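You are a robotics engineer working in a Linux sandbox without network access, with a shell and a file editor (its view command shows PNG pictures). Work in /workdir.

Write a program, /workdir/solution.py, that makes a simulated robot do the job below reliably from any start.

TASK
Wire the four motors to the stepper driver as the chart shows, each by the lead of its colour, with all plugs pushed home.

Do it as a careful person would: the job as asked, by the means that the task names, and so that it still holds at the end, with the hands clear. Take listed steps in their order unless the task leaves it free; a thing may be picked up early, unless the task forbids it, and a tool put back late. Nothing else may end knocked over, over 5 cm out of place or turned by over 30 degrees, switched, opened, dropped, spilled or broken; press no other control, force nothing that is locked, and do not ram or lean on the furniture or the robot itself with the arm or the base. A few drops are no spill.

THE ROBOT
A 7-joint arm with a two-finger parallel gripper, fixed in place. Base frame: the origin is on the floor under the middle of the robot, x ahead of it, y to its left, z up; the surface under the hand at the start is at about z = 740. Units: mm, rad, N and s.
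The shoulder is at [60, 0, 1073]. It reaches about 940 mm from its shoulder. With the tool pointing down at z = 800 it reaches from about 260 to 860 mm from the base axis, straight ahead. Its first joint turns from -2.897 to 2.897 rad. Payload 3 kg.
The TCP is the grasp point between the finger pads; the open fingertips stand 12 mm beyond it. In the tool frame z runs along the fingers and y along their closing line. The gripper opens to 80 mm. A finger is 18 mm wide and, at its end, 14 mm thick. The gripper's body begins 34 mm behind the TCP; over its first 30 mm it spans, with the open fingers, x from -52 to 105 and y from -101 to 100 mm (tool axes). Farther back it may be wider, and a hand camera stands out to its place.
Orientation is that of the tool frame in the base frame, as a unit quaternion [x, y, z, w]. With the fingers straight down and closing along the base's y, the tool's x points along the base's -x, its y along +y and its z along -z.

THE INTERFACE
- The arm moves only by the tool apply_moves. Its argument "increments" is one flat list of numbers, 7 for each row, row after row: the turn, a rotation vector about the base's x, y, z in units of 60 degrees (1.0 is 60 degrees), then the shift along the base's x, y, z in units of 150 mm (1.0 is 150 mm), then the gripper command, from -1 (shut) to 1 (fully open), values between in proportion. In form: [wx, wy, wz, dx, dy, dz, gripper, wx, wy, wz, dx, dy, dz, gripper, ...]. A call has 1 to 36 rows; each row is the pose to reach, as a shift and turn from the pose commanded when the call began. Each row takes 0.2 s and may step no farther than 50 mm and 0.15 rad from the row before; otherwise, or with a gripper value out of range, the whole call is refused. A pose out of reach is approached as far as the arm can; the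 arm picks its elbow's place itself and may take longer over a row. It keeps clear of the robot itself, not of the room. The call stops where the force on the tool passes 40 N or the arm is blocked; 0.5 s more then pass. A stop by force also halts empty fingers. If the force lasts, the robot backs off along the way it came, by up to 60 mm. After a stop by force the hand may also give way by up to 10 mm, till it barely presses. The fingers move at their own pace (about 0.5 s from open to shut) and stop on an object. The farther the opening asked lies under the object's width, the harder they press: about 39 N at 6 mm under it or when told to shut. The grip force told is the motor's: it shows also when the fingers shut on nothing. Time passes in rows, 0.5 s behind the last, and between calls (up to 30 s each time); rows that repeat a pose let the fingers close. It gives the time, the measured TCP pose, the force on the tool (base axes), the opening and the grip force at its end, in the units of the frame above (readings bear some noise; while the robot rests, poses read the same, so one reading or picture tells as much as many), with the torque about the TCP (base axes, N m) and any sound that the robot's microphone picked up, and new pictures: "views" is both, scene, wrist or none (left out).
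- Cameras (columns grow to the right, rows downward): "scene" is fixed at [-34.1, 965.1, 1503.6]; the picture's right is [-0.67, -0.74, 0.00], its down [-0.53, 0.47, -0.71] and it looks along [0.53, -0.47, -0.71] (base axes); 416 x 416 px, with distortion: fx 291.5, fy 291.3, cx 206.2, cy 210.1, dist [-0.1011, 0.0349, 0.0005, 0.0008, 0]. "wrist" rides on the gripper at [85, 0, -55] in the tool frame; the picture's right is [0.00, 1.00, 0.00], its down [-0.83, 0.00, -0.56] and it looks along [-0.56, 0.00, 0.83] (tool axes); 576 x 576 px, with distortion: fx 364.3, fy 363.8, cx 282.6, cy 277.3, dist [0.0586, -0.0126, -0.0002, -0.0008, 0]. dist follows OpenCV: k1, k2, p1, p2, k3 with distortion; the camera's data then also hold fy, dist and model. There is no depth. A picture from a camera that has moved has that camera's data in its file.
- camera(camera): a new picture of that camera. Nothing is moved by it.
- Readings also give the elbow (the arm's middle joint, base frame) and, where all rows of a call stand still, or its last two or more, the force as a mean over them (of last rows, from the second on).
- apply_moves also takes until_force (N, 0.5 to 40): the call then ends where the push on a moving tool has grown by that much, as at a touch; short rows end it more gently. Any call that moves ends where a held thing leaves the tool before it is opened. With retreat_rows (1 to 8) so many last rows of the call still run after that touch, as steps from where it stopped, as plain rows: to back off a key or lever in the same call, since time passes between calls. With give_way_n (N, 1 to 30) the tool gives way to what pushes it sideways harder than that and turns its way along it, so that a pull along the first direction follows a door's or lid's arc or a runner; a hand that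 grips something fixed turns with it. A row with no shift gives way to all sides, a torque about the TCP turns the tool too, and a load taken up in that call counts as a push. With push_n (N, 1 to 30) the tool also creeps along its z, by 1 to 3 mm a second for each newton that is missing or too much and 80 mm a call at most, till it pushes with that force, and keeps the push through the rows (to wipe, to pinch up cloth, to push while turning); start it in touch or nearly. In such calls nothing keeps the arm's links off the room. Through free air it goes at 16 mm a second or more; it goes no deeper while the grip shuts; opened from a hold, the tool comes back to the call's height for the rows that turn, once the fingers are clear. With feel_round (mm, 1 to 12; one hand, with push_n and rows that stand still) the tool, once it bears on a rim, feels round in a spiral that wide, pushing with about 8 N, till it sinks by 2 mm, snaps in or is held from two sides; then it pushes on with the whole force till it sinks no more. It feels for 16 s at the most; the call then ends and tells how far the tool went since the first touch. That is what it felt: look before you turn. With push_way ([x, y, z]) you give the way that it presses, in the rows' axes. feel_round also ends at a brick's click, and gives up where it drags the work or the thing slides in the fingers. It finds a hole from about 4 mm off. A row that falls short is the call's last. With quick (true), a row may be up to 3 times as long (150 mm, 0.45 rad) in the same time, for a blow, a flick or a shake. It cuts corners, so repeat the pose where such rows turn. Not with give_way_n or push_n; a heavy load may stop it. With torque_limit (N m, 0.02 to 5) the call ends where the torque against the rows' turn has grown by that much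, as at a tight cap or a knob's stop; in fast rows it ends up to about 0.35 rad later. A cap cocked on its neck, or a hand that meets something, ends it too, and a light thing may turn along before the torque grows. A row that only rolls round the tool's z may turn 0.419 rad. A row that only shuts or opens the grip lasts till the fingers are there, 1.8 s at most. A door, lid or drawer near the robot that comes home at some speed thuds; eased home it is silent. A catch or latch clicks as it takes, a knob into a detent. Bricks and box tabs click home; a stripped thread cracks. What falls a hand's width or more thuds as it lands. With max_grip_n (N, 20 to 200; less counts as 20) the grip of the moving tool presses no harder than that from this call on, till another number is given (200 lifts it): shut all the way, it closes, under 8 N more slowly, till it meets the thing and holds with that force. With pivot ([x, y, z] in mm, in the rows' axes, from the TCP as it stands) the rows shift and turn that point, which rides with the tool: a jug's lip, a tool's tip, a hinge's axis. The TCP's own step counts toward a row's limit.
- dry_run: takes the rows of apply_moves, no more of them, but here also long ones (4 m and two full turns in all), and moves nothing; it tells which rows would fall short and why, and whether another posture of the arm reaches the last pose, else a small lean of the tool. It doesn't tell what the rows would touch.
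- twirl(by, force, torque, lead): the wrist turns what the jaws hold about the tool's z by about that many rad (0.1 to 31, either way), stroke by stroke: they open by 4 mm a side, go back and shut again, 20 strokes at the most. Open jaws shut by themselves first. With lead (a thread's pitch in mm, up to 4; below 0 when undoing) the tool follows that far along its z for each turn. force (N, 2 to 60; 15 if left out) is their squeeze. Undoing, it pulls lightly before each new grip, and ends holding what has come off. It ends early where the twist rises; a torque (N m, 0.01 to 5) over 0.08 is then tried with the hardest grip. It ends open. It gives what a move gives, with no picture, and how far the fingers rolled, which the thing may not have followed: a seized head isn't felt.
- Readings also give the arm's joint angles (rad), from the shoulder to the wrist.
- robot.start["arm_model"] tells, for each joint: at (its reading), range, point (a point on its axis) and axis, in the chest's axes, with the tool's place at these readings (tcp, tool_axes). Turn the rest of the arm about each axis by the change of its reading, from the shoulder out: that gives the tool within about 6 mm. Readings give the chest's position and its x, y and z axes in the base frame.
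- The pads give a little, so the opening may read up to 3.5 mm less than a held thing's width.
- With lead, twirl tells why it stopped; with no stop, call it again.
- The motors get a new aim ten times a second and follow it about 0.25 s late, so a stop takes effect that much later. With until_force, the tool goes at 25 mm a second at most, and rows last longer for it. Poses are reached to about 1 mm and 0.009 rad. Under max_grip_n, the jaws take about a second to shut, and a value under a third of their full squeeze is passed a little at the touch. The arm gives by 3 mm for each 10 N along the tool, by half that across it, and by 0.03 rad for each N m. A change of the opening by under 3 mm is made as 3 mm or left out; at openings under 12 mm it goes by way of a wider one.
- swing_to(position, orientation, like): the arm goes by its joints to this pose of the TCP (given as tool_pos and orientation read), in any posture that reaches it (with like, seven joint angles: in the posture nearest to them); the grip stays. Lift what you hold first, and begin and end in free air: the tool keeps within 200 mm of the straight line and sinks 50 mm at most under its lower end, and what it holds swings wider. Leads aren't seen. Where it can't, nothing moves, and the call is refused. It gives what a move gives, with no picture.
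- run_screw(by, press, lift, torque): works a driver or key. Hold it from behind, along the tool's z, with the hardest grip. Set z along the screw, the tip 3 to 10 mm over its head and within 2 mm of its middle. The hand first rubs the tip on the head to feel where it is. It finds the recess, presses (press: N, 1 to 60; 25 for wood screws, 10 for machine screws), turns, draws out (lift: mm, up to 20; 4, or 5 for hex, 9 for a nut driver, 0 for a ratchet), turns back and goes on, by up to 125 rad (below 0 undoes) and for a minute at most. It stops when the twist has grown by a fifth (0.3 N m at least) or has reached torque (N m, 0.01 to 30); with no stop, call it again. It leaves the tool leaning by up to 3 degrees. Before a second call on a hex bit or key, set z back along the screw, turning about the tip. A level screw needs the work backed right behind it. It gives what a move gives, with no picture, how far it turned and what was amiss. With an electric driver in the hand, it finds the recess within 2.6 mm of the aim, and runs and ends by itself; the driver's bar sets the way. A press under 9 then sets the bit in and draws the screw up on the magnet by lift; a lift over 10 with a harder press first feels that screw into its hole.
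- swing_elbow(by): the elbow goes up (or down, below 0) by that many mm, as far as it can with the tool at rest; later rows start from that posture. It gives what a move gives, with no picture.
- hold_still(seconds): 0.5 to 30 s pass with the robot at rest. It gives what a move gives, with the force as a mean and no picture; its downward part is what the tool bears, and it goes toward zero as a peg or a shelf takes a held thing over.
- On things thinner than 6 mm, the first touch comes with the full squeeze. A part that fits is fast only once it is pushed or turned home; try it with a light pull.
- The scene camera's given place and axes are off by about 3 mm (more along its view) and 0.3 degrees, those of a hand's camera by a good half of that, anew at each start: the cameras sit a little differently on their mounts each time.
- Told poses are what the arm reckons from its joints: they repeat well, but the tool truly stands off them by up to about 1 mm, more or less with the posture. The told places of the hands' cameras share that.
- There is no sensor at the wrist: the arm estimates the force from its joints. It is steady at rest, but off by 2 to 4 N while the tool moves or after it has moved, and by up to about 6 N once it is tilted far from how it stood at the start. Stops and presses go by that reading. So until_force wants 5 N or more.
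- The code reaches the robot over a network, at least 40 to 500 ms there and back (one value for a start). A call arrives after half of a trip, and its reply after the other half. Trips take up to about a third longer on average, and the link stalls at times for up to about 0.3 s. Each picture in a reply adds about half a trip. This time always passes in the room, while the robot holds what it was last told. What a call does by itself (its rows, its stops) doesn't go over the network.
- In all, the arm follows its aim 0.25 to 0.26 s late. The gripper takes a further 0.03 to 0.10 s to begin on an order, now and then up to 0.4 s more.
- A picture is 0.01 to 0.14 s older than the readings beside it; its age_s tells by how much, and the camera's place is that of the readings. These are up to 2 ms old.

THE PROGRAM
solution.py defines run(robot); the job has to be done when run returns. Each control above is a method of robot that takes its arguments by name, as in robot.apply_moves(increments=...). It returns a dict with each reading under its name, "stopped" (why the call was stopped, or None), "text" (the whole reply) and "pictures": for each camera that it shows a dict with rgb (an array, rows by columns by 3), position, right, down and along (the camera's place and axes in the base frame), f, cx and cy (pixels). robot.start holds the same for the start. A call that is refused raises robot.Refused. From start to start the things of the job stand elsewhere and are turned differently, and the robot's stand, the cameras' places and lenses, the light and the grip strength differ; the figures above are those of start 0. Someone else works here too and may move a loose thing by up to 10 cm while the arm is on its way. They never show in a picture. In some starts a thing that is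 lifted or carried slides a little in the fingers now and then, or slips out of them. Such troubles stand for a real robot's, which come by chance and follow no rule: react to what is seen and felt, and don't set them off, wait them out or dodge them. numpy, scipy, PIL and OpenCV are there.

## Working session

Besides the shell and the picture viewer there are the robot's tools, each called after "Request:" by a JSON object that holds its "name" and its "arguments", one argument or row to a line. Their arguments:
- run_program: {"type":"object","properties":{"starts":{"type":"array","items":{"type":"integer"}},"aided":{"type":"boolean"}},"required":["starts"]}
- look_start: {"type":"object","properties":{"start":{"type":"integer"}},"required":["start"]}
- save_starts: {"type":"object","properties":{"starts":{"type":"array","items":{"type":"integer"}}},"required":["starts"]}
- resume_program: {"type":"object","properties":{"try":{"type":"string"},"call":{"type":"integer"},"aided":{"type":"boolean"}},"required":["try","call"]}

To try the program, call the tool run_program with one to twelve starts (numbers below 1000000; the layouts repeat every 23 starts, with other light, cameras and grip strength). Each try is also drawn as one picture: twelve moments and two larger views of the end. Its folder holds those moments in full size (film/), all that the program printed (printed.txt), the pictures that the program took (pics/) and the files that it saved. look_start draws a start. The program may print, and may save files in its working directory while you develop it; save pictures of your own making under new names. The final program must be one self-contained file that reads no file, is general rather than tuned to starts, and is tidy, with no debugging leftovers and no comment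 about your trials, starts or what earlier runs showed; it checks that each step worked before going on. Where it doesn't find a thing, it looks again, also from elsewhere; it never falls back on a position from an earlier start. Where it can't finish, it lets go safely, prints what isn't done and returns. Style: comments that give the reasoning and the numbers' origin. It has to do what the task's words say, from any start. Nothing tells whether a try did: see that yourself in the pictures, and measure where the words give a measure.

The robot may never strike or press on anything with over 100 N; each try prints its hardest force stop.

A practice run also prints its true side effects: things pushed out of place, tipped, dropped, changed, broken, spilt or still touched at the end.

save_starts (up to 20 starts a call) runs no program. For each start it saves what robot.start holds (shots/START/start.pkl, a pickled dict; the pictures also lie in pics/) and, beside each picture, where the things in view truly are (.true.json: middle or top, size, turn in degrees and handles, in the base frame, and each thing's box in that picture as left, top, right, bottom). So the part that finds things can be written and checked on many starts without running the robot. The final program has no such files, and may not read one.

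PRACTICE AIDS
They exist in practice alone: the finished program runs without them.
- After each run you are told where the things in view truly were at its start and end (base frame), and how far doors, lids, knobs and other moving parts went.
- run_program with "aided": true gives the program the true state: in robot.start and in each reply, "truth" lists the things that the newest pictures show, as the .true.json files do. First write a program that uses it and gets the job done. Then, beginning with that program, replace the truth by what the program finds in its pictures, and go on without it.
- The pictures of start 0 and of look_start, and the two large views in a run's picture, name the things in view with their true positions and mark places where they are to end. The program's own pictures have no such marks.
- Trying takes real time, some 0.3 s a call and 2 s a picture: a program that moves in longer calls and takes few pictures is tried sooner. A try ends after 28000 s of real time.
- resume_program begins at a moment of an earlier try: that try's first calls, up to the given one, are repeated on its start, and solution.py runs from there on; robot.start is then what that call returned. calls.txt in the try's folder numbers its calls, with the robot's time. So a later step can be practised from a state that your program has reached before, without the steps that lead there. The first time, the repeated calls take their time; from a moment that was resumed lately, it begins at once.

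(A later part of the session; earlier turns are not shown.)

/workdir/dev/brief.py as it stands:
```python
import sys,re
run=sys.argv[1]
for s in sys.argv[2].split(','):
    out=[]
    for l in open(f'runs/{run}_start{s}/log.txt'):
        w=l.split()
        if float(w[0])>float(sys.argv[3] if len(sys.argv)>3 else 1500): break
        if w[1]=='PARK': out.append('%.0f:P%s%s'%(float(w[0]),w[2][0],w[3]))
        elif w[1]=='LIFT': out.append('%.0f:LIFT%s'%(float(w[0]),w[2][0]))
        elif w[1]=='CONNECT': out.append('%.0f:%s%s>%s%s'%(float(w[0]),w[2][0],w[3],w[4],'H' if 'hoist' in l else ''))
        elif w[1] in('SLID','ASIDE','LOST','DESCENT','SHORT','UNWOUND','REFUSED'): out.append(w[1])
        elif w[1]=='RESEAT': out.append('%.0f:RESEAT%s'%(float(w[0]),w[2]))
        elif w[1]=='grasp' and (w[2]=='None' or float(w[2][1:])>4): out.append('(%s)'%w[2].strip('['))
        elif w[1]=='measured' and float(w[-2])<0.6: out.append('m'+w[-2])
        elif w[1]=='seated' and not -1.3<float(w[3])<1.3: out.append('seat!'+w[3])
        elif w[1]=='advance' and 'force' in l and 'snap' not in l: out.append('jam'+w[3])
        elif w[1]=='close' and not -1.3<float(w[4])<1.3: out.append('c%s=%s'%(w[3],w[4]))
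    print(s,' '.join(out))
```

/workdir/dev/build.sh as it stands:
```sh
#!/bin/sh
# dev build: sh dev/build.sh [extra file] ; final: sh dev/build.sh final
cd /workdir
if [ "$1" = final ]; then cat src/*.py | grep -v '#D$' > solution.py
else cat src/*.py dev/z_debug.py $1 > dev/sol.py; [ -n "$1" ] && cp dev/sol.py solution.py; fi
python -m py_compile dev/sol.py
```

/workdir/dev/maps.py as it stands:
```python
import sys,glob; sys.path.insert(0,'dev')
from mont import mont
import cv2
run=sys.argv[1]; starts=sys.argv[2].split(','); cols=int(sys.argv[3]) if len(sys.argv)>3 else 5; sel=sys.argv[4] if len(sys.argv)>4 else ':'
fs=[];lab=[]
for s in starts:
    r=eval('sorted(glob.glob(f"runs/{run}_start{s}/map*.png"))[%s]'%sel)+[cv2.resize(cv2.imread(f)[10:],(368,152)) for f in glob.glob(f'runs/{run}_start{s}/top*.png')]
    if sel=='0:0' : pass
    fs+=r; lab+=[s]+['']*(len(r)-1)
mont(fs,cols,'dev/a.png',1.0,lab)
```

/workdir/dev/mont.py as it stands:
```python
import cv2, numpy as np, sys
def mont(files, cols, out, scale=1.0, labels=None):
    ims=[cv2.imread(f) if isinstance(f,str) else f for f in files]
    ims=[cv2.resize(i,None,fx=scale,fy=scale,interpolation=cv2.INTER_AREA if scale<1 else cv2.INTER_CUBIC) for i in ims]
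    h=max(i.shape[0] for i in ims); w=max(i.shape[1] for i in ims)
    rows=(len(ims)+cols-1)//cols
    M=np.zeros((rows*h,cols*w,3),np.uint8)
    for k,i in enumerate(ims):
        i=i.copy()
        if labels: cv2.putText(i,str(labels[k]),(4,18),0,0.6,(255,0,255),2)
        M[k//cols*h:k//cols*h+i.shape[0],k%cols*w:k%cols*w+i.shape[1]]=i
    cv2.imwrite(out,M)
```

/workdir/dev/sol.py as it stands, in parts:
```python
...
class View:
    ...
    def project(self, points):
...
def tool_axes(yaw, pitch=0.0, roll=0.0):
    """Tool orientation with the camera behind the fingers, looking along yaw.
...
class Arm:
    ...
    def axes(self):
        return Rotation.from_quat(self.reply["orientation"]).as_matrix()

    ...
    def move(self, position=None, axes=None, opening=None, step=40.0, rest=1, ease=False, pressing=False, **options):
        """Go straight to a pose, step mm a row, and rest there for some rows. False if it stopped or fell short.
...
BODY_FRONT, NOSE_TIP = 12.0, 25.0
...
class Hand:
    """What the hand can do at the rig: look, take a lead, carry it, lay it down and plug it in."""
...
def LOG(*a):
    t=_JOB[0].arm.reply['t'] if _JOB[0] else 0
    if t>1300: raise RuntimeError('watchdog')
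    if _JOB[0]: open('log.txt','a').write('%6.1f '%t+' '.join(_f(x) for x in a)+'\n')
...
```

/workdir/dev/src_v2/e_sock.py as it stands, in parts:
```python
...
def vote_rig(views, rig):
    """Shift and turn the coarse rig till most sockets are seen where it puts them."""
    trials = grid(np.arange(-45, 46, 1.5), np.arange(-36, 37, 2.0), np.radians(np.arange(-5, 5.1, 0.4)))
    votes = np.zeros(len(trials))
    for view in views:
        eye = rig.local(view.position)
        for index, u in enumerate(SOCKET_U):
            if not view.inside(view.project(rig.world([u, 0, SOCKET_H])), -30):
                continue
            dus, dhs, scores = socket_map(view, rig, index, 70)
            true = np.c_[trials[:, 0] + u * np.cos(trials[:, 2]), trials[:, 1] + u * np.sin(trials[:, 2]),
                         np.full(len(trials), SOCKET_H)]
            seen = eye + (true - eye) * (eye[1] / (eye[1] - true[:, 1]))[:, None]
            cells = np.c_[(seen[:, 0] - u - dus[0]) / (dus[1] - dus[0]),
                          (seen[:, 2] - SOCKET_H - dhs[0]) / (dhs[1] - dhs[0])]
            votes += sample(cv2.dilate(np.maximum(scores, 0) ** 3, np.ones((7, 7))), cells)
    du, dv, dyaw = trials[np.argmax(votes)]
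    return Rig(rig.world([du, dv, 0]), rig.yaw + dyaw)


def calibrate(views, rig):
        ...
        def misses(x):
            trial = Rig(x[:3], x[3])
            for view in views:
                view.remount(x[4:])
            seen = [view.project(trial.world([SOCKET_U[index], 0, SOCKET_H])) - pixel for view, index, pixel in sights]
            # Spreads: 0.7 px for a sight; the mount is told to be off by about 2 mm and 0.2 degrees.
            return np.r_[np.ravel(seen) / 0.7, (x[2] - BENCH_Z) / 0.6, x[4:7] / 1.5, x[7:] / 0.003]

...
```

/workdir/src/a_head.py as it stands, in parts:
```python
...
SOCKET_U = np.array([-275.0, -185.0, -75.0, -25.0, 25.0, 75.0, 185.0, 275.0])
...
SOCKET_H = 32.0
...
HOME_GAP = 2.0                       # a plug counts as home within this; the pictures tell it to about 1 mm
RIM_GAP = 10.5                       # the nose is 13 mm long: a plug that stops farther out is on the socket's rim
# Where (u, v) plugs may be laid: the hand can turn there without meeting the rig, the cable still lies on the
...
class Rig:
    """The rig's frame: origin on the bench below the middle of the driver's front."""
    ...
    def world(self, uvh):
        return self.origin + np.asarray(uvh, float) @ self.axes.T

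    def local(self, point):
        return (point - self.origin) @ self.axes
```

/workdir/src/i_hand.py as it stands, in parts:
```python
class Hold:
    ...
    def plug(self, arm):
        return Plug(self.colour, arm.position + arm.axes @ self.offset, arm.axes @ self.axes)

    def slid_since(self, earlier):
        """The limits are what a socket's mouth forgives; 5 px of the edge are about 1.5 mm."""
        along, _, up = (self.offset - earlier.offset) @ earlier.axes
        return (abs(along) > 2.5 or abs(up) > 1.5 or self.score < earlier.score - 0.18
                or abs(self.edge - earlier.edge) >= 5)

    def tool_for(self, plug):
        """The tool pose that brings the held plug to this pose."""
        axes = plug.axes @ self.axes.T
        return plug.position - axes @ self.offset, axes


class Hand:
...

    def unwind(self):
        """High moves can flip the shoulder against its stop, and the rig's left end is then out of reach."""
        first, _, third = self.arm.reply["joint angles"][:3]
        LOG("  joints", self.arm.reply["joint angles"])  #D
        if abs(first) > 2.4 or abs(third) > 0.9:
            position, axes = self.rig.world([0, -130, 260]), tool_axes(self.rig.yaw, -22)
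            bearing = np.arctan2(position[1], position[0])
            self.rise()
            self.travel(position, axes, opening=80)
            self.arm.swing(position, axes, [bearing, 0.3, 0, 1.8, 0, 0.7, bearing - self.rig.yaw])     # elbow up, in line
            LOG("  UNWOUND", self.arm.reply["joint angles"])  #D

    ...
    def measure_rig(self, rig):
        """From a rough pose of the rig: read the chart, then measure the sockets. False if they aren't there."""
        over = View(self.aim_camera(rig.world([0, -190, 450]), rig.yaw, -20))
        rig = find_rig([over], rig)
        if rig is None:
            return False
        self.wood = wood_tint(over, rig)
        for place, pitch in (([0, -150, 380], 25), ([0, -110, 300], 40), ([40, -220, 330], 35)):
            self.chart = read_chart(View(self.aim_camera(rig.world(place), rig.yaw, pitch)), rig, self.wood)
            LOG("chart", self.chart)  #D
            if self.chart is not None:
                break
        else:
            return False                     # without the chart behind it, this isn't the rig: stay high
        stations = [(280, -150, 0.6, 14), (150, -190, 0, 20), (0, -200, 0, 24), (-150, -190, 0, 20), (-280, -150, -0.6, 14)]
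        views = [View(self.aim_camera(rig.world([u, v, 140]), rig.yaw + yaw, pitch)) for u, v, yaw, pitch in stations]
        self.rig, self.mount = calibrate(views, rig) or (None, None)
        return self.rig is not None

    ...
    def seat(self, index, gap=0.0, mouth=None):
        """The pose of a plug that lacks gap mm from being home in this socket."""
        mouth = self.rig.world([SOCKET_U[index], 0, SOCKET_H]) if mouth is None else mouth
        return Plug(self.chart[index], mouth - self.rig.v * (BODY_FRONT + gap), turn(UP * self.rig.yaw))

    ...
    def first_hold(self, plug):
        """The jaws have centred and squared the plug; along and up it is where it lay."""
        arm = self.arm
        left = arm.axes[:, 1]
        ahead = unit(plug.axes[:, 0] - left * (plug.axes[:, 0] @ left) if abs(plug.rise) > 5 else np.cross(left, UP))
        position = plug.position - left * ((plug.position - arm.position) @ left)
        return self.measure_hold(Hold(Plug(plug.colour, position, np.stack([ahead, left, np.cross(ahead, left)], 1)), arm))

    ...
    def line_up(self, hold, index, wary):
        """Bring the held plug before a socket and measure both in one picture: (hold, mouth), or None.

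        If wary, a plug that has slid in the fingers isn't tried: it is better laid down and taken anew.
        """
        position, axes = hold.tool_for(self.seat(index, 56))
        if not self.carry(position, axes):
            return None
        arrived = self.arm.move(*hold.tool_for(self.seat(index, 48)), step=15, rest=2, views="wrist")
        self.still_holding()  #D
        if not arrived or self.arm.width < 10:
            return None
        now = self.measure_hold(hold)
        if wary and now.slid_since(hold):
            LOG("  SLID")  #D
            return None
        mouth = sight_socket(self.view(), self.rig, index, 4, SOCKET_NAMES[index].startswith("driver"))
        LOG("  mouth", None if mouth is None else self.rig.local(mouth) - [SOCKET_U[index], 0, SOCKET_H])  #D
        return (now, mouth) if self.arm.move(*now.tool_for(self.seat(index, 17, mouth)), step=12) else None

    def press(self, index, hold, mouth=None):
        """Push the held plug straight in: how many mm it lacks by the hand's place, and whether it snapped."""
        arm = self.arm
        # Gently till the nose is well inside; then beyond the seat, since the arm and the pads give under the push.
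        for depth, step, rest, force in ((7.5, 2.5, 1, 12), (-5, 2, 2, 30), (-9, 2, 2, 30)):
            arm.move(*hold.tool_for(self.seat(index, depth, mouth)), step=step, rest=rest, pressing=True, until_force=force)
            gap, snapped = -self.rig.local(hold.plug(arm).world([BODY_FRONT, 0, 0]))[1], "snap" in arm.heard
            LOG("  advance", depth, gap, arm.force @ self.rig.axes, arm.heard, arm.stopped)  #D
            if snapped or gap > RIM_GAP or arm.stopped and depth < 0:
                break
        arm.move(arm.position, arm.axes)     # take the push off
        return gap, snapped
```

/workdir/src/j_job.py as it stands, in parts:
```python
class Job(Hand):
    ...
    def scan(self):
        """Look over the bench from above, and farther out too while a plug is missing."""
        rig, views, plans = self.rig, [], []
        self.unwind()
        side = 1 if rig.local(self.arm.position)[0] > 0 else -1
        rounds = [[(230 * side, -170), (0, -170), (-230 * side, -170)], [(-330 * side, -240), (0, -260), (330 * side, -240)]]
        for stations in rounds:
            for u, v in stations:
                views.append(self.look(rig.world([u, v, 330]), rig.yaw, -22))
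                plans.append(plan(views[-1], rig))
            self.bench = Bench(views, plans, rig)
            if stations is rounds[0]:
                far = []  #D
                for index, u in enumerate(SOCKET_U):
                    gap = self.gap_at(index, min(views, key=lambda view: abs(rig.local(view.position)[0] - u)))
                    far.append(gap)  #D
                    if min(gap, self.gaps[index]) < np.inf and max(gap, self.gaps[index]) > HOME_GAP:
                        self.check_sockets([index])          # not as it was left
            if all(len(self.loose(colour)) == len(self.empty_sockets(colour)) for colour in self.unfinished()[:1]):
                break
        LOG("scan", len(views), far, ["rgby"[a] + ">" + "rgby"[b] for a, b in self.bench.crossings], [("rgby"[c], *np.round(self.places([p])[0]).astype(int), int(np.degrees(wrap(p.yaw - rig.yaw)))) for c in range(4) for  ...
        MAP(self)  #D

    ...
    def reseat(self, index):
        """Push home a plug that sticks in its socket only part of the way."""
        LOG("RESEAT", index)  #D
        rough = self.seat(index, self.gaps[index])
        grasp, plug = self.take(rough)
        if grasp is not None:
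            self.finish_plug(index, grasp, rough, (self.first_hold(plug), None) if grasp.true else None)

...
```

```bash
cd /workdir; grep -h " shut " runs/01[0-4]*/log.txt | awk '{printf "%.1f\n",$3}' | sort -n | uniq -c | tr '\n' ';'; echo; grep -B3 LOST runs/01[0-4]*/log.txt | cut -c1-170 | head -70
python - <<'E'
def sub(f,a,b,n=1):
    s=open(f).read(); assert s.count(a)>=1,(f,a); assert n==0 or s.count(a)==n,(f,a,s.count(a)); open(f,'w').write(s.replace(a,b))
f='src/i_hand.py'
sub(f,'''        """The limits are what a socket's mouth forgives; 5 px of the edge are about 1.5 mm."""
''','''        """The limits are what a socket's mouth forgives. 5 px of the edge are about 1.5 mm; a brighter
        background alone moves it to later rows, so more is allowed that way."""
''')
sub(f,"or abs(self.edge - earlier.edge) >= 5)","or not -5 < self.edge - earlier.edge < 10)")
sub(f,"def unwind(self):","def unwind(self, rig):")
sub(f,"position, axes = self.rig.world([0, -130, 260]), tool_axes(self.rig.yaw, -22)","position, axes = rig.world([0, -130, 260]), tool_axes(rig.yaw, -22)")
sub(f,"bearing - self.rig.yaw])","bearing - rig.yaw])")
sub(f,'''        stations = [(280, -150, 0.6, 14)''','''        self.unwind(rig)
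        stations = [(280, -150, 0.6, 14)''')
sub(f,'''        mouth = self.rig.world([SOCKET_U[index], 0, SOCKET_H]) if mouth is None else mouth
''','''        mouth = self.rig.mouth(index) if mouth is None else mouth
''')
sub(f,'''        return (now, mouth) if self.arm.move''','''        mouth = self.rig.mouth(index) if mouth is None else mouth
        return (now, mouth) if self.arm.move''')
s=open(f).read(); k=s.index('    def press(')
s=s[:k]+'''    def press(self, index, hold, mouth):
        """Push the held plug straight in: how many mm it lacks by the hand's place, and whether it snapped."""
        arm, snapped = self.arm, False

        def advance(depth, **options):
            arm.move(*hold.tool_for(self.seat(index, depth, mouth + self.rig.axes @ offset)), pressing=True, **options)
            LOG("  advance", depth, -self.rig.local(hold.plug(arm).world([BODY_FRONT, 0, 0]))[1], arm.force @ self.rig.axes, arm.heard, arm.stopped)  #D
            return -self.rig.local(hold.plug(arm).world([BODY_FRONT, 0, 0]))[1]

        # The mouth's chamfer forgives about 1 mm, so a nose that meets the rim is tried that much to each side.
        for offset in ([0, 0, 0], [0, 0, 1], [0, 0, -1], [1, 0, 0], [-1, 0, 0]):
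            if any(offset):
                advance(17, step=12)
            gap = advance(7.5, step=2.5, until_force=12)
            if arm.width < 10:
                return np.inf, False
            if gap < RIM_GAP or not arm.stopped:
                for depth in (-5, -9):       # the arm and the pads give under the push, so it aims beyond the seat
                    gap, snapped = advance(depth, step=2, rest=2, until_force=30), "snap" in arm.heard
                    if snapped or arm.stopped:
                        break
                break
        arm.move(arm.position, arm.axes)     # take the push off
        return gap, snapped
'''
open(f,'w').write(s)
sub('src/a_head.py','''    def local(self, point):
        return (point - self.origin) @ self.axes
''','''    def local(self, point):
        return (point - self.origin) @ self.axes

    def mouth(self, index):
        return self.world([SOCKET_U[index], 0, SOCKET_H])
''')
sub('src/a_head.py','RIM_GAP = 10.5                       # the nose is 13 mm long: a plug that stops farther out is on the socket\'s rim',
 'RIM_GAP = 9.5                        # a 13 mm nose that is stopped farther out than this is on the socket\'s rim')
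f='src/e_sock.py'
sub(f,"view.project(rig.world([u, 0, SOCKET_H]))","view.project(rig.mouth(index))")
sub(f,"trial.world([SOCKET_U[index], 0, SOCKET_H])","trial.mouth(index)")
f='src/j_job.py'
sub(f,"self.unwind()","self.unwind(self.rig)",2)
sub(f,"(self.first_hold(plug), None)","(self.first_hold(plug), self.rig.mouth(index))")
E
sh dev/build.sh dev/r_none.py
```

```text
    135 0.0;      1 3.0;      3 3.2;      1 3.4;      1 6.2;      1 13.9;     42 14.0;     52 14.1;     60 14.2;     77 14.3;     61 14.4;     13 14.5;      8 14.6;      1 14.8;      1 15.0;      1 18.4;
runs/012_start11/log.txt- 567.7   hover [0.67 -0.22 -0.11] 1.00
runs/012_start11/log.txt- 572.1   shut 14.3 39.9 [-0.52 -0.51 -0.31]
runs/012_start11/log.txt- 572.1   hold [2.10 -0.21 -0.32] 0.08 0.89 122
runs/012_start11/log.txt: 573.8   LOST 0.00 stopped in row 3: the held thing left the tool; the commanded pose is now the measured one
runs/012_start11/log.txt: 573.8   LOST 0.00 stopped in row 3: the held thing left the tool; the commanded pose is now the measured one
--
runs/012_start15/log.txt- 266.6   grasp [6.00 back 3.50 tip 2.30 open 30 twist 0.00 False]
runs/012_start15/log.txt- 271.8   hover [0.54 0.31 -0.15] 1.00
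runs/012_start15/log.txt- 276.1   shut 14.4 21.8 [0.23 -0.19 -0.24]
runs/012_start15/log.txt: 278.5   LOST 0.00 stopped in row 3: the held thing left the tool; the commanded pose is now the measured one
--
runs/012_start2/log.txt- 137.7   hover [-0.03 0.14 -0.11] 1.00
runs/012_start2/log.txt- 142.1   shut 14.4 26.9 [0.23 0.35 -0.01]
runs/012_start2/log.txt- 142.1   hold [-0.51 0.60 0.90] -0.79 0.91 112
runs/012_start2/log.txt: 144.1   LOST 0.00 stopped in row 1: the held thing left the tool; the commanded pose is now the measured one
--
runs/012_start2/log.txt- 681.2   hover [1.01 -0.49 0.02] 0.47
runs/012_start2/log.txt- 685.6   shut 14.4 27.1 [-0.39 -0.64 0.22]
runs/012_start2/log.txt- 685.6   hold [2.41 1.02 0.32] -0.90 0.34 107
runs/012_start2/log.txt: 687.9   LOST 0.00 stopped in row 3: the held thing left the tool; the commanded pose is now the measured one
runs/012_start2/log.txt: 687.9   LOST 0.00 stopped in row 3: the held thing left the tool; the commanded pose is now the measured one
```

```bash
cd /workdir; cat > dev/r_fault.py <<'E'

# fault injection (dev only)
_kind=[None]; _cnt={}
def _once(name,n=1):
    _cnt[name]=_cnt.get(name,0)+1; return _cnt[name]<=n
_run=run
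def run(robot):
    import zlib,re
    m=re.search(r'start(\d+)',_os.getcwd())
    _kind[0]=int(m.group(1)) if m else zlib.crc32(np.asarray(robot.start['pictures']['wrist']['rgb']).tobytes())
    open('log.txt','a').write('0.0 kind %s %s\n'%(_kind[0],_os.getcwd()))
    _run(robot)
_press=Hand.press
def press(self,index,hold,mouth):
    if index==0 and _once('part'):      # left part of the way in
        self.arm.move(*hold.tool_for(self.seat(index,6 if _kind[0]%2 else 2.5,mouth)),step=2.5,until_force=10); LOG('FAULT partly')
        return 0.5,False
    if index==3 and _once('sil'):
        LOG('FAULT silent'); return _press(self,index,hold,mouth)[0],False
    if index in(1,4) and _once('off%d'%index):
        off=[[0,0,-1.9],[0,0,1.9],[1.9,0,0],[-1.9,0,0]][(_kind[0]+index)%4]; LOG('FAULT offset',off)
        mouth=mouth+self.rig.axes@off
    return _press(self,index,hold,mouth)
Hand.press=press
_trav=Hand.travel
def travel(self,position,axes,step=40.0,ease=False,**o):
    r=_trav(self,position,axes,step,ease,**o)
    if self.arm.opening==0 and (ease or _cnt.get('leg')) and not _cnt.get('drop'):
        _cnt['leg']=_cnt.get('leg',0)+1
        if _cnt['leg']==[1,2,4,5][_kind[0]%4]:
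            _cnt['drop']=1; LOG('FAULT drop',_cnt['leg'])
            self.arm.move(opening=24,rest=3); self.arm.move(opening=0,rest=3)
    return r
Hand.travel=travel
_find=find_rig
def find_rig(views,near=None):
    if near is None and _once('find'):
        LOG('FAULT rig')
        return None if _kind[0]%2 else Rig([500,-200,740],-0.3)
    return _find(views,near)
E
sh dev/build.sh dev/r_fault.py
```

```text
(no output)
```

Request:
{"name": "run_program", "arguments": {
  "starts": [1,3,4,6,7,8,9,14]
}}

```text
start 1: the program ran to its end; ended at 704 s after 335 calls; force stops 0; side effects: none; picture: runs/015_start1/film.png
truly, at the start (base frame, mm): motor lead middle [365.0, 496.0, 743.0]; lead plug middle [443.0, 605.0, 747.0], turned -75.0 degrees; lead plug middle [461.0, 536.0, 747.0], turned -75.0 degrees; motor lead middle [494.0, 330.0, 743.0]; lead plug middle [577.0, 426.0, 747.0], turned -61.0 degrees; lead plug middle [616.0, 366.0, 747.0], turned -54.0 degrees; motor lead middle [409.0, 294.0, 744.0]; lead plug middle [526.0, 351.0, 747.0], turned -76.0 degrees; lead plug middle [530.0, 290.0, 749.0], turned -75.0 degrees; motor lead middle [251.0, 417.0, 741.0]; lead plug middle [260.0, 544.0, 747.0], turned -20.0 degrees; lead plug middle [327.0, 519.0, 747.0], turned -20.0 degrees
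truly, at the end (base frame, mm): motor lead middle [395.0, 543.0, 755.0]; lead plug middle [368.0, 715.0, 772.0], turned -45.0 degrees; lead plug middle [545.0, 538.0, 772.0], turned -45.0 degrees; motor lead middle [384.0, 529.0, 756.0]; lead plug middle [432.0, 651.0, 772.0], turned -45.0 degrees; lead plug middle [509.0, 573.0, 772.0], turned -45.0 degrees; motor lead middle [554.0, 363.0, 755.0]; lead plug middle [580.0, 502.0, 772.0], turned -44.0 degrees; lead plug middle [693.0, 389.0, 772.0], turned -45.0 degrees; motor lead middle [605.0, 317.0, 755.0]; lead plug middle [615.0, 467.0, 772.0], turned -45.0 degrees; lead plug middle [757.0, 326.0, 772.0], turned -45.0 degrees
All eight plugs are home.

start 3: the program ran to its end; ended at 665 s after 322 calls; force stops 0; side effects: none; picture: runs/015_start3/film.png
truly, at the start (base frame, mm): motor lead middle [443.0, 235.0, 744.0]; lead plug middle [515.0, 341.0, 747.0], turned -51.0 degrees; lead plug middle [561.0, 285.0, 747.0], turned -50.0 degrees; motor lead middle [525.0, 236.0, 743.0]; lead plug middle [605.0, 335.0, 747.0], turned -55.0 degrees; lead plug middle [647.0, 276.0, 747.0], turned -56.0 degrees; motor lead middle [610.0, 59.0, 743.0]; lead plug middle [619.0, 187.0, 747.0], turned -20.0 degrees; lead plug middle [687.0, 162.0, 747.0], turned -20.0 degrees; motor lead middle [338.0, 467.0, 743.0]; lead plug middle [357.0, 594.0, 747.0], turned -25.0 degrees; lead plug middle [423.0, 563.0, 747.0], turned -25.0 degrees
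truly, at the end (base frame, mm): motor lead middle [417.0, 445.0, 756.0]; lead plug middle [403.0, 608.0, 772.0], turned -44.0 degrees; lead plug middle [580.0, 432.0, 772.0], turned -45.0 degrees; motor lead middle [416.0, 426.0, 756.0]; lead plug middle [467.0, 545.0, 772.0], turned -45.0 degrees; lead plug middle [545.0, 467.0, 772.0], turned -45.0 degrees; motor lead middle [589.0, 256.0, 755.0]; lead plug middle [615.0, 396.0, 772.0], turned -45.0 degrees; lead plug middle [729.0, 283.0, 772.0], turned -45.0 degrees; motor lead middle [640.0, 212.0, 757.0]; lead plug middle [651.0, 361.0, 772.0], turned -45.0 degrees; lead plug middle [792.0, 220.0, 772.0], turned -45.0 degrees
All eight plugs are home.

start 4: the program ran to its end; ended at 652 s after 297 calls; force stops 0; side effects: none; picture: runs/015_start4/film.png
truly, at the start (base frame, mm): motor lead middle [349.0, 304.0, 743.0]; lead plug middle [361.0, 432.0, 747.0], turned -22.0 degrees; lead plug middle [428.0, 405.0, 747.0], turned -22.0 degrees; motor lead middle [481.0, 179.0, 743.0]; lead plug middle [475.0, 306.0, 747.0], turned -14.0 degrees; lead plug middle [545.0, 289.0, 747.0], turned -14.0 degrees; motor lead middle [548.0, 92.0, 743.0]; lead plug middle [634.0, 186.0, 747.0], turned -59.0 degrees; lead plug middle [671.0, 124.0, 747.0], turned -59.0 degrees; motor lead middle [313.0, 459.0, 743.0]; lead plug middle [372.0, 570.0, 747.0], turned -42.0 degrees; lead plug middle [426.0, 522.0, 747.0], turned -42.0 degrees
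truly, at the end (base frame, mm): motor lead middle [346.0, 445.0, 756.0]; lead plug middle [333.0, 608.0, 772.0], turned -44.0 degrees; lead plug middle [509.0, 432.0, 772.0], turned -45.0 degrees; motor lead middle [348.0, 422.0, 756.0]; lead plug middle [396.0, 545.0, 772.0], turned -45.0 degrees; lead plug middle [474.0, 467.0, 772.0], turned -45.0 degrees; motor lead middle [518.0, 257.0, 756.0]; lead plug middle [544.0, 396.0, 772.0], turned -45.0 degrees; lead plug middle [658.0, 283.0, 772.0], turned -45.0 degrees; motor lead middle [568.0, 212.0, 758.0]; lead plug middle [580.0, 361.0, 772.0], turned -45.0 degrees; lead plug middle [722.0, 220.0, 772.0], turned -45.0 degrees
All eight plugs are home.

start 6: the program ran to its end; ended at 851 s after 357 calls; force stops 0; side effects: rig lead e a on the floor; rig lead e b on the floor; picture: runs/015_start6/film.png
truly, at the start (base frame, mm): motor lead middle [458.0, 391.0, 745.0]; lead plug middle [492.0, 504.0, 747.0], turned -35.0 degrees; lead plug middle [556.0, 483.0, 747.0], turned -40.0 degrees; motor lead middle [461.0, 276.0, 743.0]; lead plug middle [509.0, 395.0, 747.0], turned -38.0 degrees; lead plug middle [565.0, 351.0, 747.0], turned -38.0 degrees; motor lead middle [586.0, 169.0, 743.0]; lead plug middle [639.0, 285.0, 747.0], turned -41.0 degrees; lead plug middle [694.0, 238.0, 747.0], turned -41.0 degrees; motor lead middle [368.0, 429.0, 743.0]; lead plug middle [374.0, 562.0, 747.0], turned -16.0 degrees; lead plug middle [428.0, 531.0, 747.0], turned -10.0 degrees
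truly, at the end (base frame, mm): motor lead middle [417.0, 516.0, 756.0]; lead plug middle [403.0, 679.0, 772.0], turned -45.0 degrees; lead plug middle [580.0, 502.0, 772.0], turned -45.0 degrees; motor lead middle [419.0, 493.0, 756.0]; lead plug middle [467.0, 616.0, 772.0], turned -45.0 degrees; lead plug middle [545.0, 538.0, 772.0], turned -45.0 degrees; motor lead middle [588.0, 328.0, 755.0]; lead plug middle [616.0, 467.0, 772.0], turned -45.0 degrees; lead plug middle [729.0, 354.0, 772.0], turned -45.0 degrees
Not done: no plug is home in driver E, motor E.

start 7: the program ran to its end; ended at 708 s after 301 calls; force stops 0; side effects: none; picture: runs/015_start7/film.png
truly, at the start (base frame, mm): motor lead middle [354.0, 429.0, 743.0]; lead plug middle [446.0, 519.0, 747.0], turned -62.0 degrees; lead plug middle [480.0, 455.0, 747.0], turned -62.0 degrees; motor lead middle [557.0, 281.0, 743.0]; lead plug middle [556.0, 408.0, 747.0], turned -16.0 degrees; lead plug middle [625.0, 388.0, 747.0], turned -16.0 degrees; motor lead middle [694.0, 172.0, 743.0]; lead plug middle [721.0, 297.0, 747.0], turned -29.0 degrees; lead plug middle [784.0, 262.0, 747.0], turned -29.0 degrees; motor lead middle [202.0, 486.0, 742.0]; lead plug middle [288.0, 580.0, 747.0], turned -59.0 degrees; lead plug middle [326.0, 519.0, 747.0], turned -59.0 degrees
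truly, at the end (base frame, mm): motor lead middle [382.0, 551.0, 756.0]; lead plug middle [368.0, 715.0, 772.0], turned -45.0 degrees; lead plug middle [545.0, 538.0, 772.0], turned -45.0 degrees; motor lead middle [380.0, 532.0, 756.0]; lead plug middle [432.0, 651.0, 772.0], turned -45.0 degrees; lead plug middle [509.0, 573.0, 772.0], turned -45.0 degrees; motor lead middle [553.0, 363.0, 755.0]; lead plug middle [580.0, 503.0, 772.0], turned -45.0 degrees; lead plug middle [693.0, 389.0, 772.0], turned -45.0 degrees; motor lead middle [607.0, 315.0, 756.0]; lead plug middle [616.0, 467.0, 772.0], turned -45.0 degrees; lead plug middle [757.0, 325.0, 772.0], turned -45.0 degrees
All eight plugs are home.

start 8: the program ran to its end; ended at 788 s after 326 calls; force stops 0; side effects: rig lead e a on the floor; rig lead e b on the floor; picture: runs/015_start8/film.png
truly, at the start (base frame, mm): motor lead middle [290.0, 485.0, 743.0]; lead plug middle [398.0, 548.0, 747.0], turned -82.0 degrees; lead plug middle [422.0, 473.0, 747.0], turned -78.0 degrees; motor lead middle [537.0, 273.0, 743.0]; lead plug middle [527.0, 400.0, 747.0], turned -12.0 degrees; lead plug middle [597.0, 386.0, 747.0], turned -12.0 degrees; motor lead middle [594.0, 220.0, 745.0]; lead plug middle [700.0, 292.0, 747.0], turned -72.0 degrees; lead plug middle [721.0, 224.0, 747.0], turned -72.0 degrees; motor lead middle [204.0, 505.0, 744.0]; lead plug middle [303.0, 586.0, 747.0], turned -70.0 degrees; lead plug middle [333.0, 516.0, 747.0], turned -68.0 degrees
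truly, at the end (base frame, mm): motor lead middle [346.0, 516.0, 756.0]; lead plug middle [332.0, 679.0, 772.0], turned -45.0 degrees; lead plug middle [509.0, 503.0, 772.0], turned -45.0 degrees; motor lead middle [346.0, 496.0, 756.0]; lead plug middle [396.0, 616.0, 772.0], turned -45.0 degrees; lead plug middle [474.0, 538.0, 772.0], turned -45.0 degrees; motor lead middle [517.0, 328.0, 756.0]; lead plug middle [545.0, 467.0, 772.0], turned -45.0 degrees; lead plug middle [658.0, 354.0, 772.0], turned -45.0 degrees; lead plug middle [-126.0, 459.0, 7.0], turned 149.0 degrees
Not done: no plug is home in driver E, motor E.

start 9: the program ran to its end; ended at 671 s after 318 calls; force stops 0; side effects: none; picture: runs/015_start9/film.png
truly, at the start (base frame, mm): motor lead middle [363.0, 366.0, 743.0]; lead plug middle [404.0, 487.0, 747.0], turned -35.0 degrees; lead plug middle [463.0, 445.0, 747.0], turned -35.0 degrees; motor lead middle [479.0, 251.0, 743.0]; lead plug middle [522.0, 371.0, 747.0], turned -36.0 degrees; lead plug middle [580.0, 328.0, 747.0], turned -36.0 degrees; motor lead middle [564.0, 126.0, 743.0]; lead plug middle [567.0, 254.0, 747.0], turned -18.0 degrees; lead plug middle [636.0, 232.0, 747.0], turned -18.0 degrees; motor lead middle [203.0, 400.0, 742.0]; lead plug middle [235.0, 523.0, 747.0], turned -31.0 degrees; lead plug middle [297.0, 486.0, 747.0], turned -31.0 degrees
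truly, at the end (base frame, mm): motor lead middle [345.0, 517.0, 756.0]; lead plug middle [333.0, 679.0, 772.0], turned -45.0 degrees; lead plug middle [509.0, 503.0, 772.0], turned -45.0 degrees; motor lead middle [348.0, 493.0, 756.0]; lead plug middle [396.0, 615.0, 772.0], turned -45.0 degrees; lead plug middle [474.0, 538.0, 772.0], turned -45.0 degrees; motor lead middle [522.0, 324.0, 755.0]; lead plug middle [545.0, 467.0, 772.0], turned -45.0 degrees; lead plug middle [658.0, 354.0, 772.0], turned -45.0 degrees; motor lead middle [574.0, 294.0, 767.0]; lead plug middle [721.0, 290.0, 773.0], turned -45.0 degrees; lead plug middle [580.0, 432.0, 772.0], turned -45.0 degrees
All eight plugs are home.

start 14: the program ran to its end; ended at 587 s after 276 calls; force stops 0; side effects: none; picture: runs/015_start14/film.png
truly, at the start (base frame, mm): motor lead middle [268.0, 445.0, 743.0]; lead plug middle [375.0, 514.0, 747.0], turned -74.0 degrees; lead plug middle [395.0, 445.0, 747.0], turned -74.0 degrees; motor lead middle [443.0, 331.0, 743.0]; lead plug middle [536.0, 418.0, 747.0], turned -63.0 degrees; lead plug middle [569.0, 354.0, 747.0], turned -63.0 degrees; motor lead middle [590.0, 220.0, 743.0]; lead plug middle [670.0, 320.0, 747.0], turned -55.0 degrees; lead plug middle [711.0, 261.0, 747.0], turned -55.0 degrees; motor lead middle [205.0, 593.0, 743.0]; lead plug middle [302.0, 675.0, 747.0], turned -66.0 degrees; lead plug middle [332.0, 610.0, 747.0], turned -66.0 degrees
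truly, at the end (base frame, mm): motor lead middle [311.0, 551.0, 756.0]; lead plug middle [297.0, 715.0, 772.0], turned -45.0 degrees; lead plug middle [474.0, 538.0, 772.0], turned -45.0 degrees; motor lead middle [313.0, 528.0, 756.0]; lead plug middle [361.0, 651.0, 772.0], turned -45.0 degrees; lead plug middle [439.0, 573.0, 772.0], turned -45.0 degrees; motor lead middle [483.0, 363.0, 755.0]; lead plug middle [510.0, 502.0, 772.0], turned -45.0 degrees; lead plug middle [623.0, 389.0, 772.0], turned -45.0 degrees; motor lead middle [534.0, 317.0, 757.0]; lead plug middle [545.0, 467.0, 772.0], turned -45.0 degrees; lead plug middle [686.0, 326.0, 772.0], turned -45.0 degrees
All eight plugs are home.
```

```bash
cd /workdir; python dev/brief.py 015 1,3,4,6,7,8,9,14 | cut -c1-700; for s in 1 3 4 6 7 8 9 14; do echo "== $s"; grep -E "kind|FAULT|chart|cal " runs/015_start$s/log.txt | cut -c1-110 | tr '\n' '|'; echo; done
```

```text
1 41:Py0 72:Py1 102:r0>0 seat!inf 139:r1>3 178:RESEAT3 212:RESEAT3 244:r0>0 283:Pb1 313:Pb0 345:g0>1 384:g0>2 SLID ASIDE 419:g0>2 456:b0>4 494:b0>6 534:y0>5H LOST 578:y0>5 (12.2) ASIDE UNWOUND 619:y0>5 658:y0>7
3 38:Py0 71:Py1 103:r0>0 seat!7.56 c0=7.40 c0=7.40 145:RESEAT0 172:r0>3 210:RESEAT3 243:RESEAT3 275:g0>1 312:g0>2 (5.00) ASIDE 348:g0>2 385:b0>4 421:b0>6 460:y0>5H LOST 508:y0>5 seat!inf 548:y0>5 585:y0>7 SLID ASIDE 621:y0>7
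4 52:Py0 86:Py1 (6.50) 120:r0>0 seat!4.68 c0=5.15 c0=5.15 166:RESEAT0 195:r0>3 235:RESEAT3 269:RESEAT3 303:g0>1 343:g0>2 383:b0>4 422:b0>6 465:y0>5H LOST UNWOUND 505:y0>5H SLID ASIDE 564:y0>5 605:y0>7
6 47:Pg1 78:Pg0 109:Py0 140:Py1 172:r0>0 seat!5.89 c0=4.87 c0=4.87 216:RESEAT0 244:r0>3 (5.00) ASIDE 275:r0>3 313:RESEAT3 347:RESEAT3 380:g0>1 418:g0>2 457:b0>4 495:b0>6 535:y0>5H SHORT LOST c7=inf SHORT c7=inf c5=inf c5=inf c1=-1.35 c0=-1.40
7 42:Py0 78:Py1 112:r0>0 seat!6.43 c0=6.37 c0=6.37 162:RESEAT0 SHORT 193:r0>3 237:RESEAT3 273:RESEAT3 309:g0>1 jam8.93 352:g0>2 (5.00) ASIDE 386:g0>2 429:b0>4 474:b0>6 519:y0>5H LOST 571:y0>5 SLID ASIDE 616:y1>7 658:y0>5
8 SHORT UNWOUND 62:Py0 93:Py1 125:r0>0 seat!5.73 c0=5.92 c0=5.75 170:RESEAT0 199:r0>3 237:RESEAT3 269:RESEAT3 302:g0>1 340:g0>2 (6.37) ASIDE 371:g0>2 409:b0>4 448:b0>6 487:y0>5H LOST c7=inf c7=inf c5=inf c5=inf
9 36:Py0 68:Py1 100:r0>0 seat!inf 135:r0>0 174:r0>3 SLID ASIDE 212:r0>3 251:RESEAT3 283:RESEAT3 315:g0>1 354:g0>2 392:b0>4 429:b0>6 468:y0>5H LOST UNWOUND 519:y0>5 SLID ASIDE 559:y1>7 (5.00) 589:y0>5 626:y0>7
14 52:Py0 85:Py1 118:r0>0 seat!5.52 c0=5.44 c0=5.33 161:RESEAT0 189:r0>3 229:RESEAT3 261:RESEAT3 293:g0>1 332:g0>2 371:b0>4 410:b0>6 450:y0>5H LOST UNWOUND 502:y0>5 542:y0>7
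== 1
0.0 kind 1 /workdir/runs/015_start1|   0.0 FAULT rig|  19.2 chart [0 1 1 0 2 3 2 3]|  30.2 cal 17 [0 1 2 3 4 5 6 7] 0.16 [1.14 -0.13 -0.08] [0.04 -0.17 -0.16] [569 526 740] 45.0| 127.3 FAULT partly| 161.7 FAULT silent| 368.2 FAULT offset [1.90 0 0]| 476.9 FAULT offset [0 0 1.90]| 561.7 FAULT drop 2|
== 3
0.0 kind 3 /workdir/runs/015_start3|   0.0 FAULT rig|  17.6 chart [0 1 1 0 2 3 2 3]|  28.3 cal 17 [0 1 2 3 4 5 6 7] 0.17 [1.04 -0.49 -2.37] [-0.00 0.02 -0.06] [603 422 740] 45.1| 127.0 FAULT partly| 194.2 FAULT silent| 296.0 FAULT offset [0 0 -1.90]| 404.9 FAULT offset [-1.90 0 0]| 495.2 FAULT drop 5|
== 4
0.0 kind 4 /workdir/runs/015_start4|   0.0 FAULT rig|   6.1 chart None|   8.2 chart None|  10.3 chart None|  29.3 chart [0 1 1 0 2 3 2 3]|  40.8 cal 16 [0 1 2 3 4 5 6 7] 0.16 [0.11 -0.60 1.03] [-0.13 -0.01 0.05] [533 421 740] 45.1| 146.2 FAULT partly| 217.6 FAULT silent| 325.9 FAULT offset [0 0 1.90]| 405.0 FAULT offset [0 0 -1.90]| 486.2 FAULT drop 1|
== 6
0.0 kind 6 /workdir/runs/015_start6|   0.0 FAULT rig|   5.0 chart None|   7.0 chart None|   8.9 chart None|  25.6 chart [0 1 1 0 2 3 2 3]|  36.7 cal 17 [0 1 2 3 4 5 6 7] 0.18 [0.71 0.36 -0.58] [0.01 0.14 -0.02] [604 490 740] 45.1| 196.3 FAULT partly| 296.6 FAULT silent| 401.5 FAULT offset [-1.90 0 0]| 478.0 FAULT offset [1.90 0 0]| 565.5 FAULT drop 4|
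== 7
0.0 kind 7 /workdir/runs/015_start7|   0.0 FAULT rig|  18.1 chart [0 1 1 0 2 3 2 3]|  30.5 cal 17 [0 1 2 3 4 5 6 7] 0.13 [1.60 0.54 2.54] [0.01 -0.01 0.02] [570 526 740] 45.0| 139.2 FAULT partly| 218.4 FAULT silent| 333.9 FAULT offset [0 0 -1.90]| 454.9 FAULT offset [-1.90 0 0]| 556.5 FAULT drop 5|
== 8
0.0 kind 8 /workdir/runs/015_start8|   0.0 FAULT rig|   7.5 chart None|   9.4 chart None|  11.3 chart None|  36.0 chart [0 1 1 0 2 3 2 3]|  51.1 cal 17 [0 1 2 3 4 5 6 7] 0.24 [-1.40 -0.12 -2.07] [0.04 -0.00 -0.06] [532 491 740] 44.9| 150.3 FAULT partly| 220.2 FAULT silent| 323.8 FAULT offset [0 0 1.90]| 431.1 FAULT offset [0 0 -1.90]| 506.9 FAULT drop 1|
== 9
0.0 kind 9 /workdir/runs/015_start9|   0.0 FAULT rig|  15.3 chart [0 1 1 0 2 3 2 3]|  26.2 cal 16 [0 1 2 3 4 5 6 7] 0.15 [0.05 -1.53 -2.63] [0.05 0.01 -0.09] [532 492 740] 45.1| 123.5 FAULT partly| 234.3 FAULT silent| 337.2 FAULT offset [1.90 0 0]| 412.4 FAULT offset [0 0 1.90]| 496.8 FAULT drop 2|
== 14
0.0 kind 14 /workdir/runs/015_start14|   0.0 FAULT rig|   7.0 chart None|   8.9 chart None|  10.8 chart None|  30.7 chart [0 1 1 0 2 3 2 3]|  41.7 cal 17 [0 1 2 3 4 5 6 7] 0.26 [-0.88 -0.99 2.14] [0.10 0.00 -0.07] [498 526 740] 44.9| 142.3 FAULT partly| 211.8 FAULT silent| 316.2 FAULT offset [-1.90 0 0]| 393.0 FAULT offset [1.90 0 0]| 482.2 FAULT drop 4|
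```

```bash
cd /workdir; python dev/maps.py 015 6,8,9,1,3,4,7,14 4 -4:; cat src/i_hand.py | grep -n "def hoist" -A24
```

```text
197:    def hoist(self, far, near):
198-        """Lift a lead by its left plug till it hangs free, and lay it out as a U from the place far to near.
199-
200-        The hanging plug comes to lie pointing against the hand's way, so the hand first moves away from the
201-        rig and then turns round. It sinks as fast as it moves on, so the cable neither piles up nor drags.
202-        """
203-        rig = self.rig
204-        if not self.lift_off():
205-            return False
206-        yaw = wrist_limited(rig.world([*far, 0]), rig.yaw + np.radians(170), high=190)
207-        landing = rig.world([*far, 0]) + 35 * heading(yaw)
208-        drawn = landing + 130 * heading(yaw)
209-        bend = rig.world([(far[0] + near[0]) / 2 - 20, rig.local(drawn)[1] - 30, 0])
210-        route = [(self.arm.position - 30 * rig.v, HANG_H + 60, rig.yaw), (landing, HANG_H + 60, yaw), (landing, HANG_H, yaw),
211-                 (drawn, HANG_H - 110, yaw), (bend, 180, (rig.yaw + yaw) / 2), (rig.world([*near, 0]), CARRY_H, rig.yaw)]
212-        for leg, (point, height, facing) in enumerate(route):
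213-            self.travel(np.r_[point[:2], BENCH_Z + height], tool_axes(facing, GRIP_PITCH),
214-                        step=38 if leg < 2 else 25, ease=leg < 2, rest=3 if leg == 1 else 0)
215-            if not self.still_holding():
216-                return False
217-        return True
218-
219-    def let_go(self, opening=26):
220-        self.arm.move(opening=opening, rest=3)
221-        self.rise()
```

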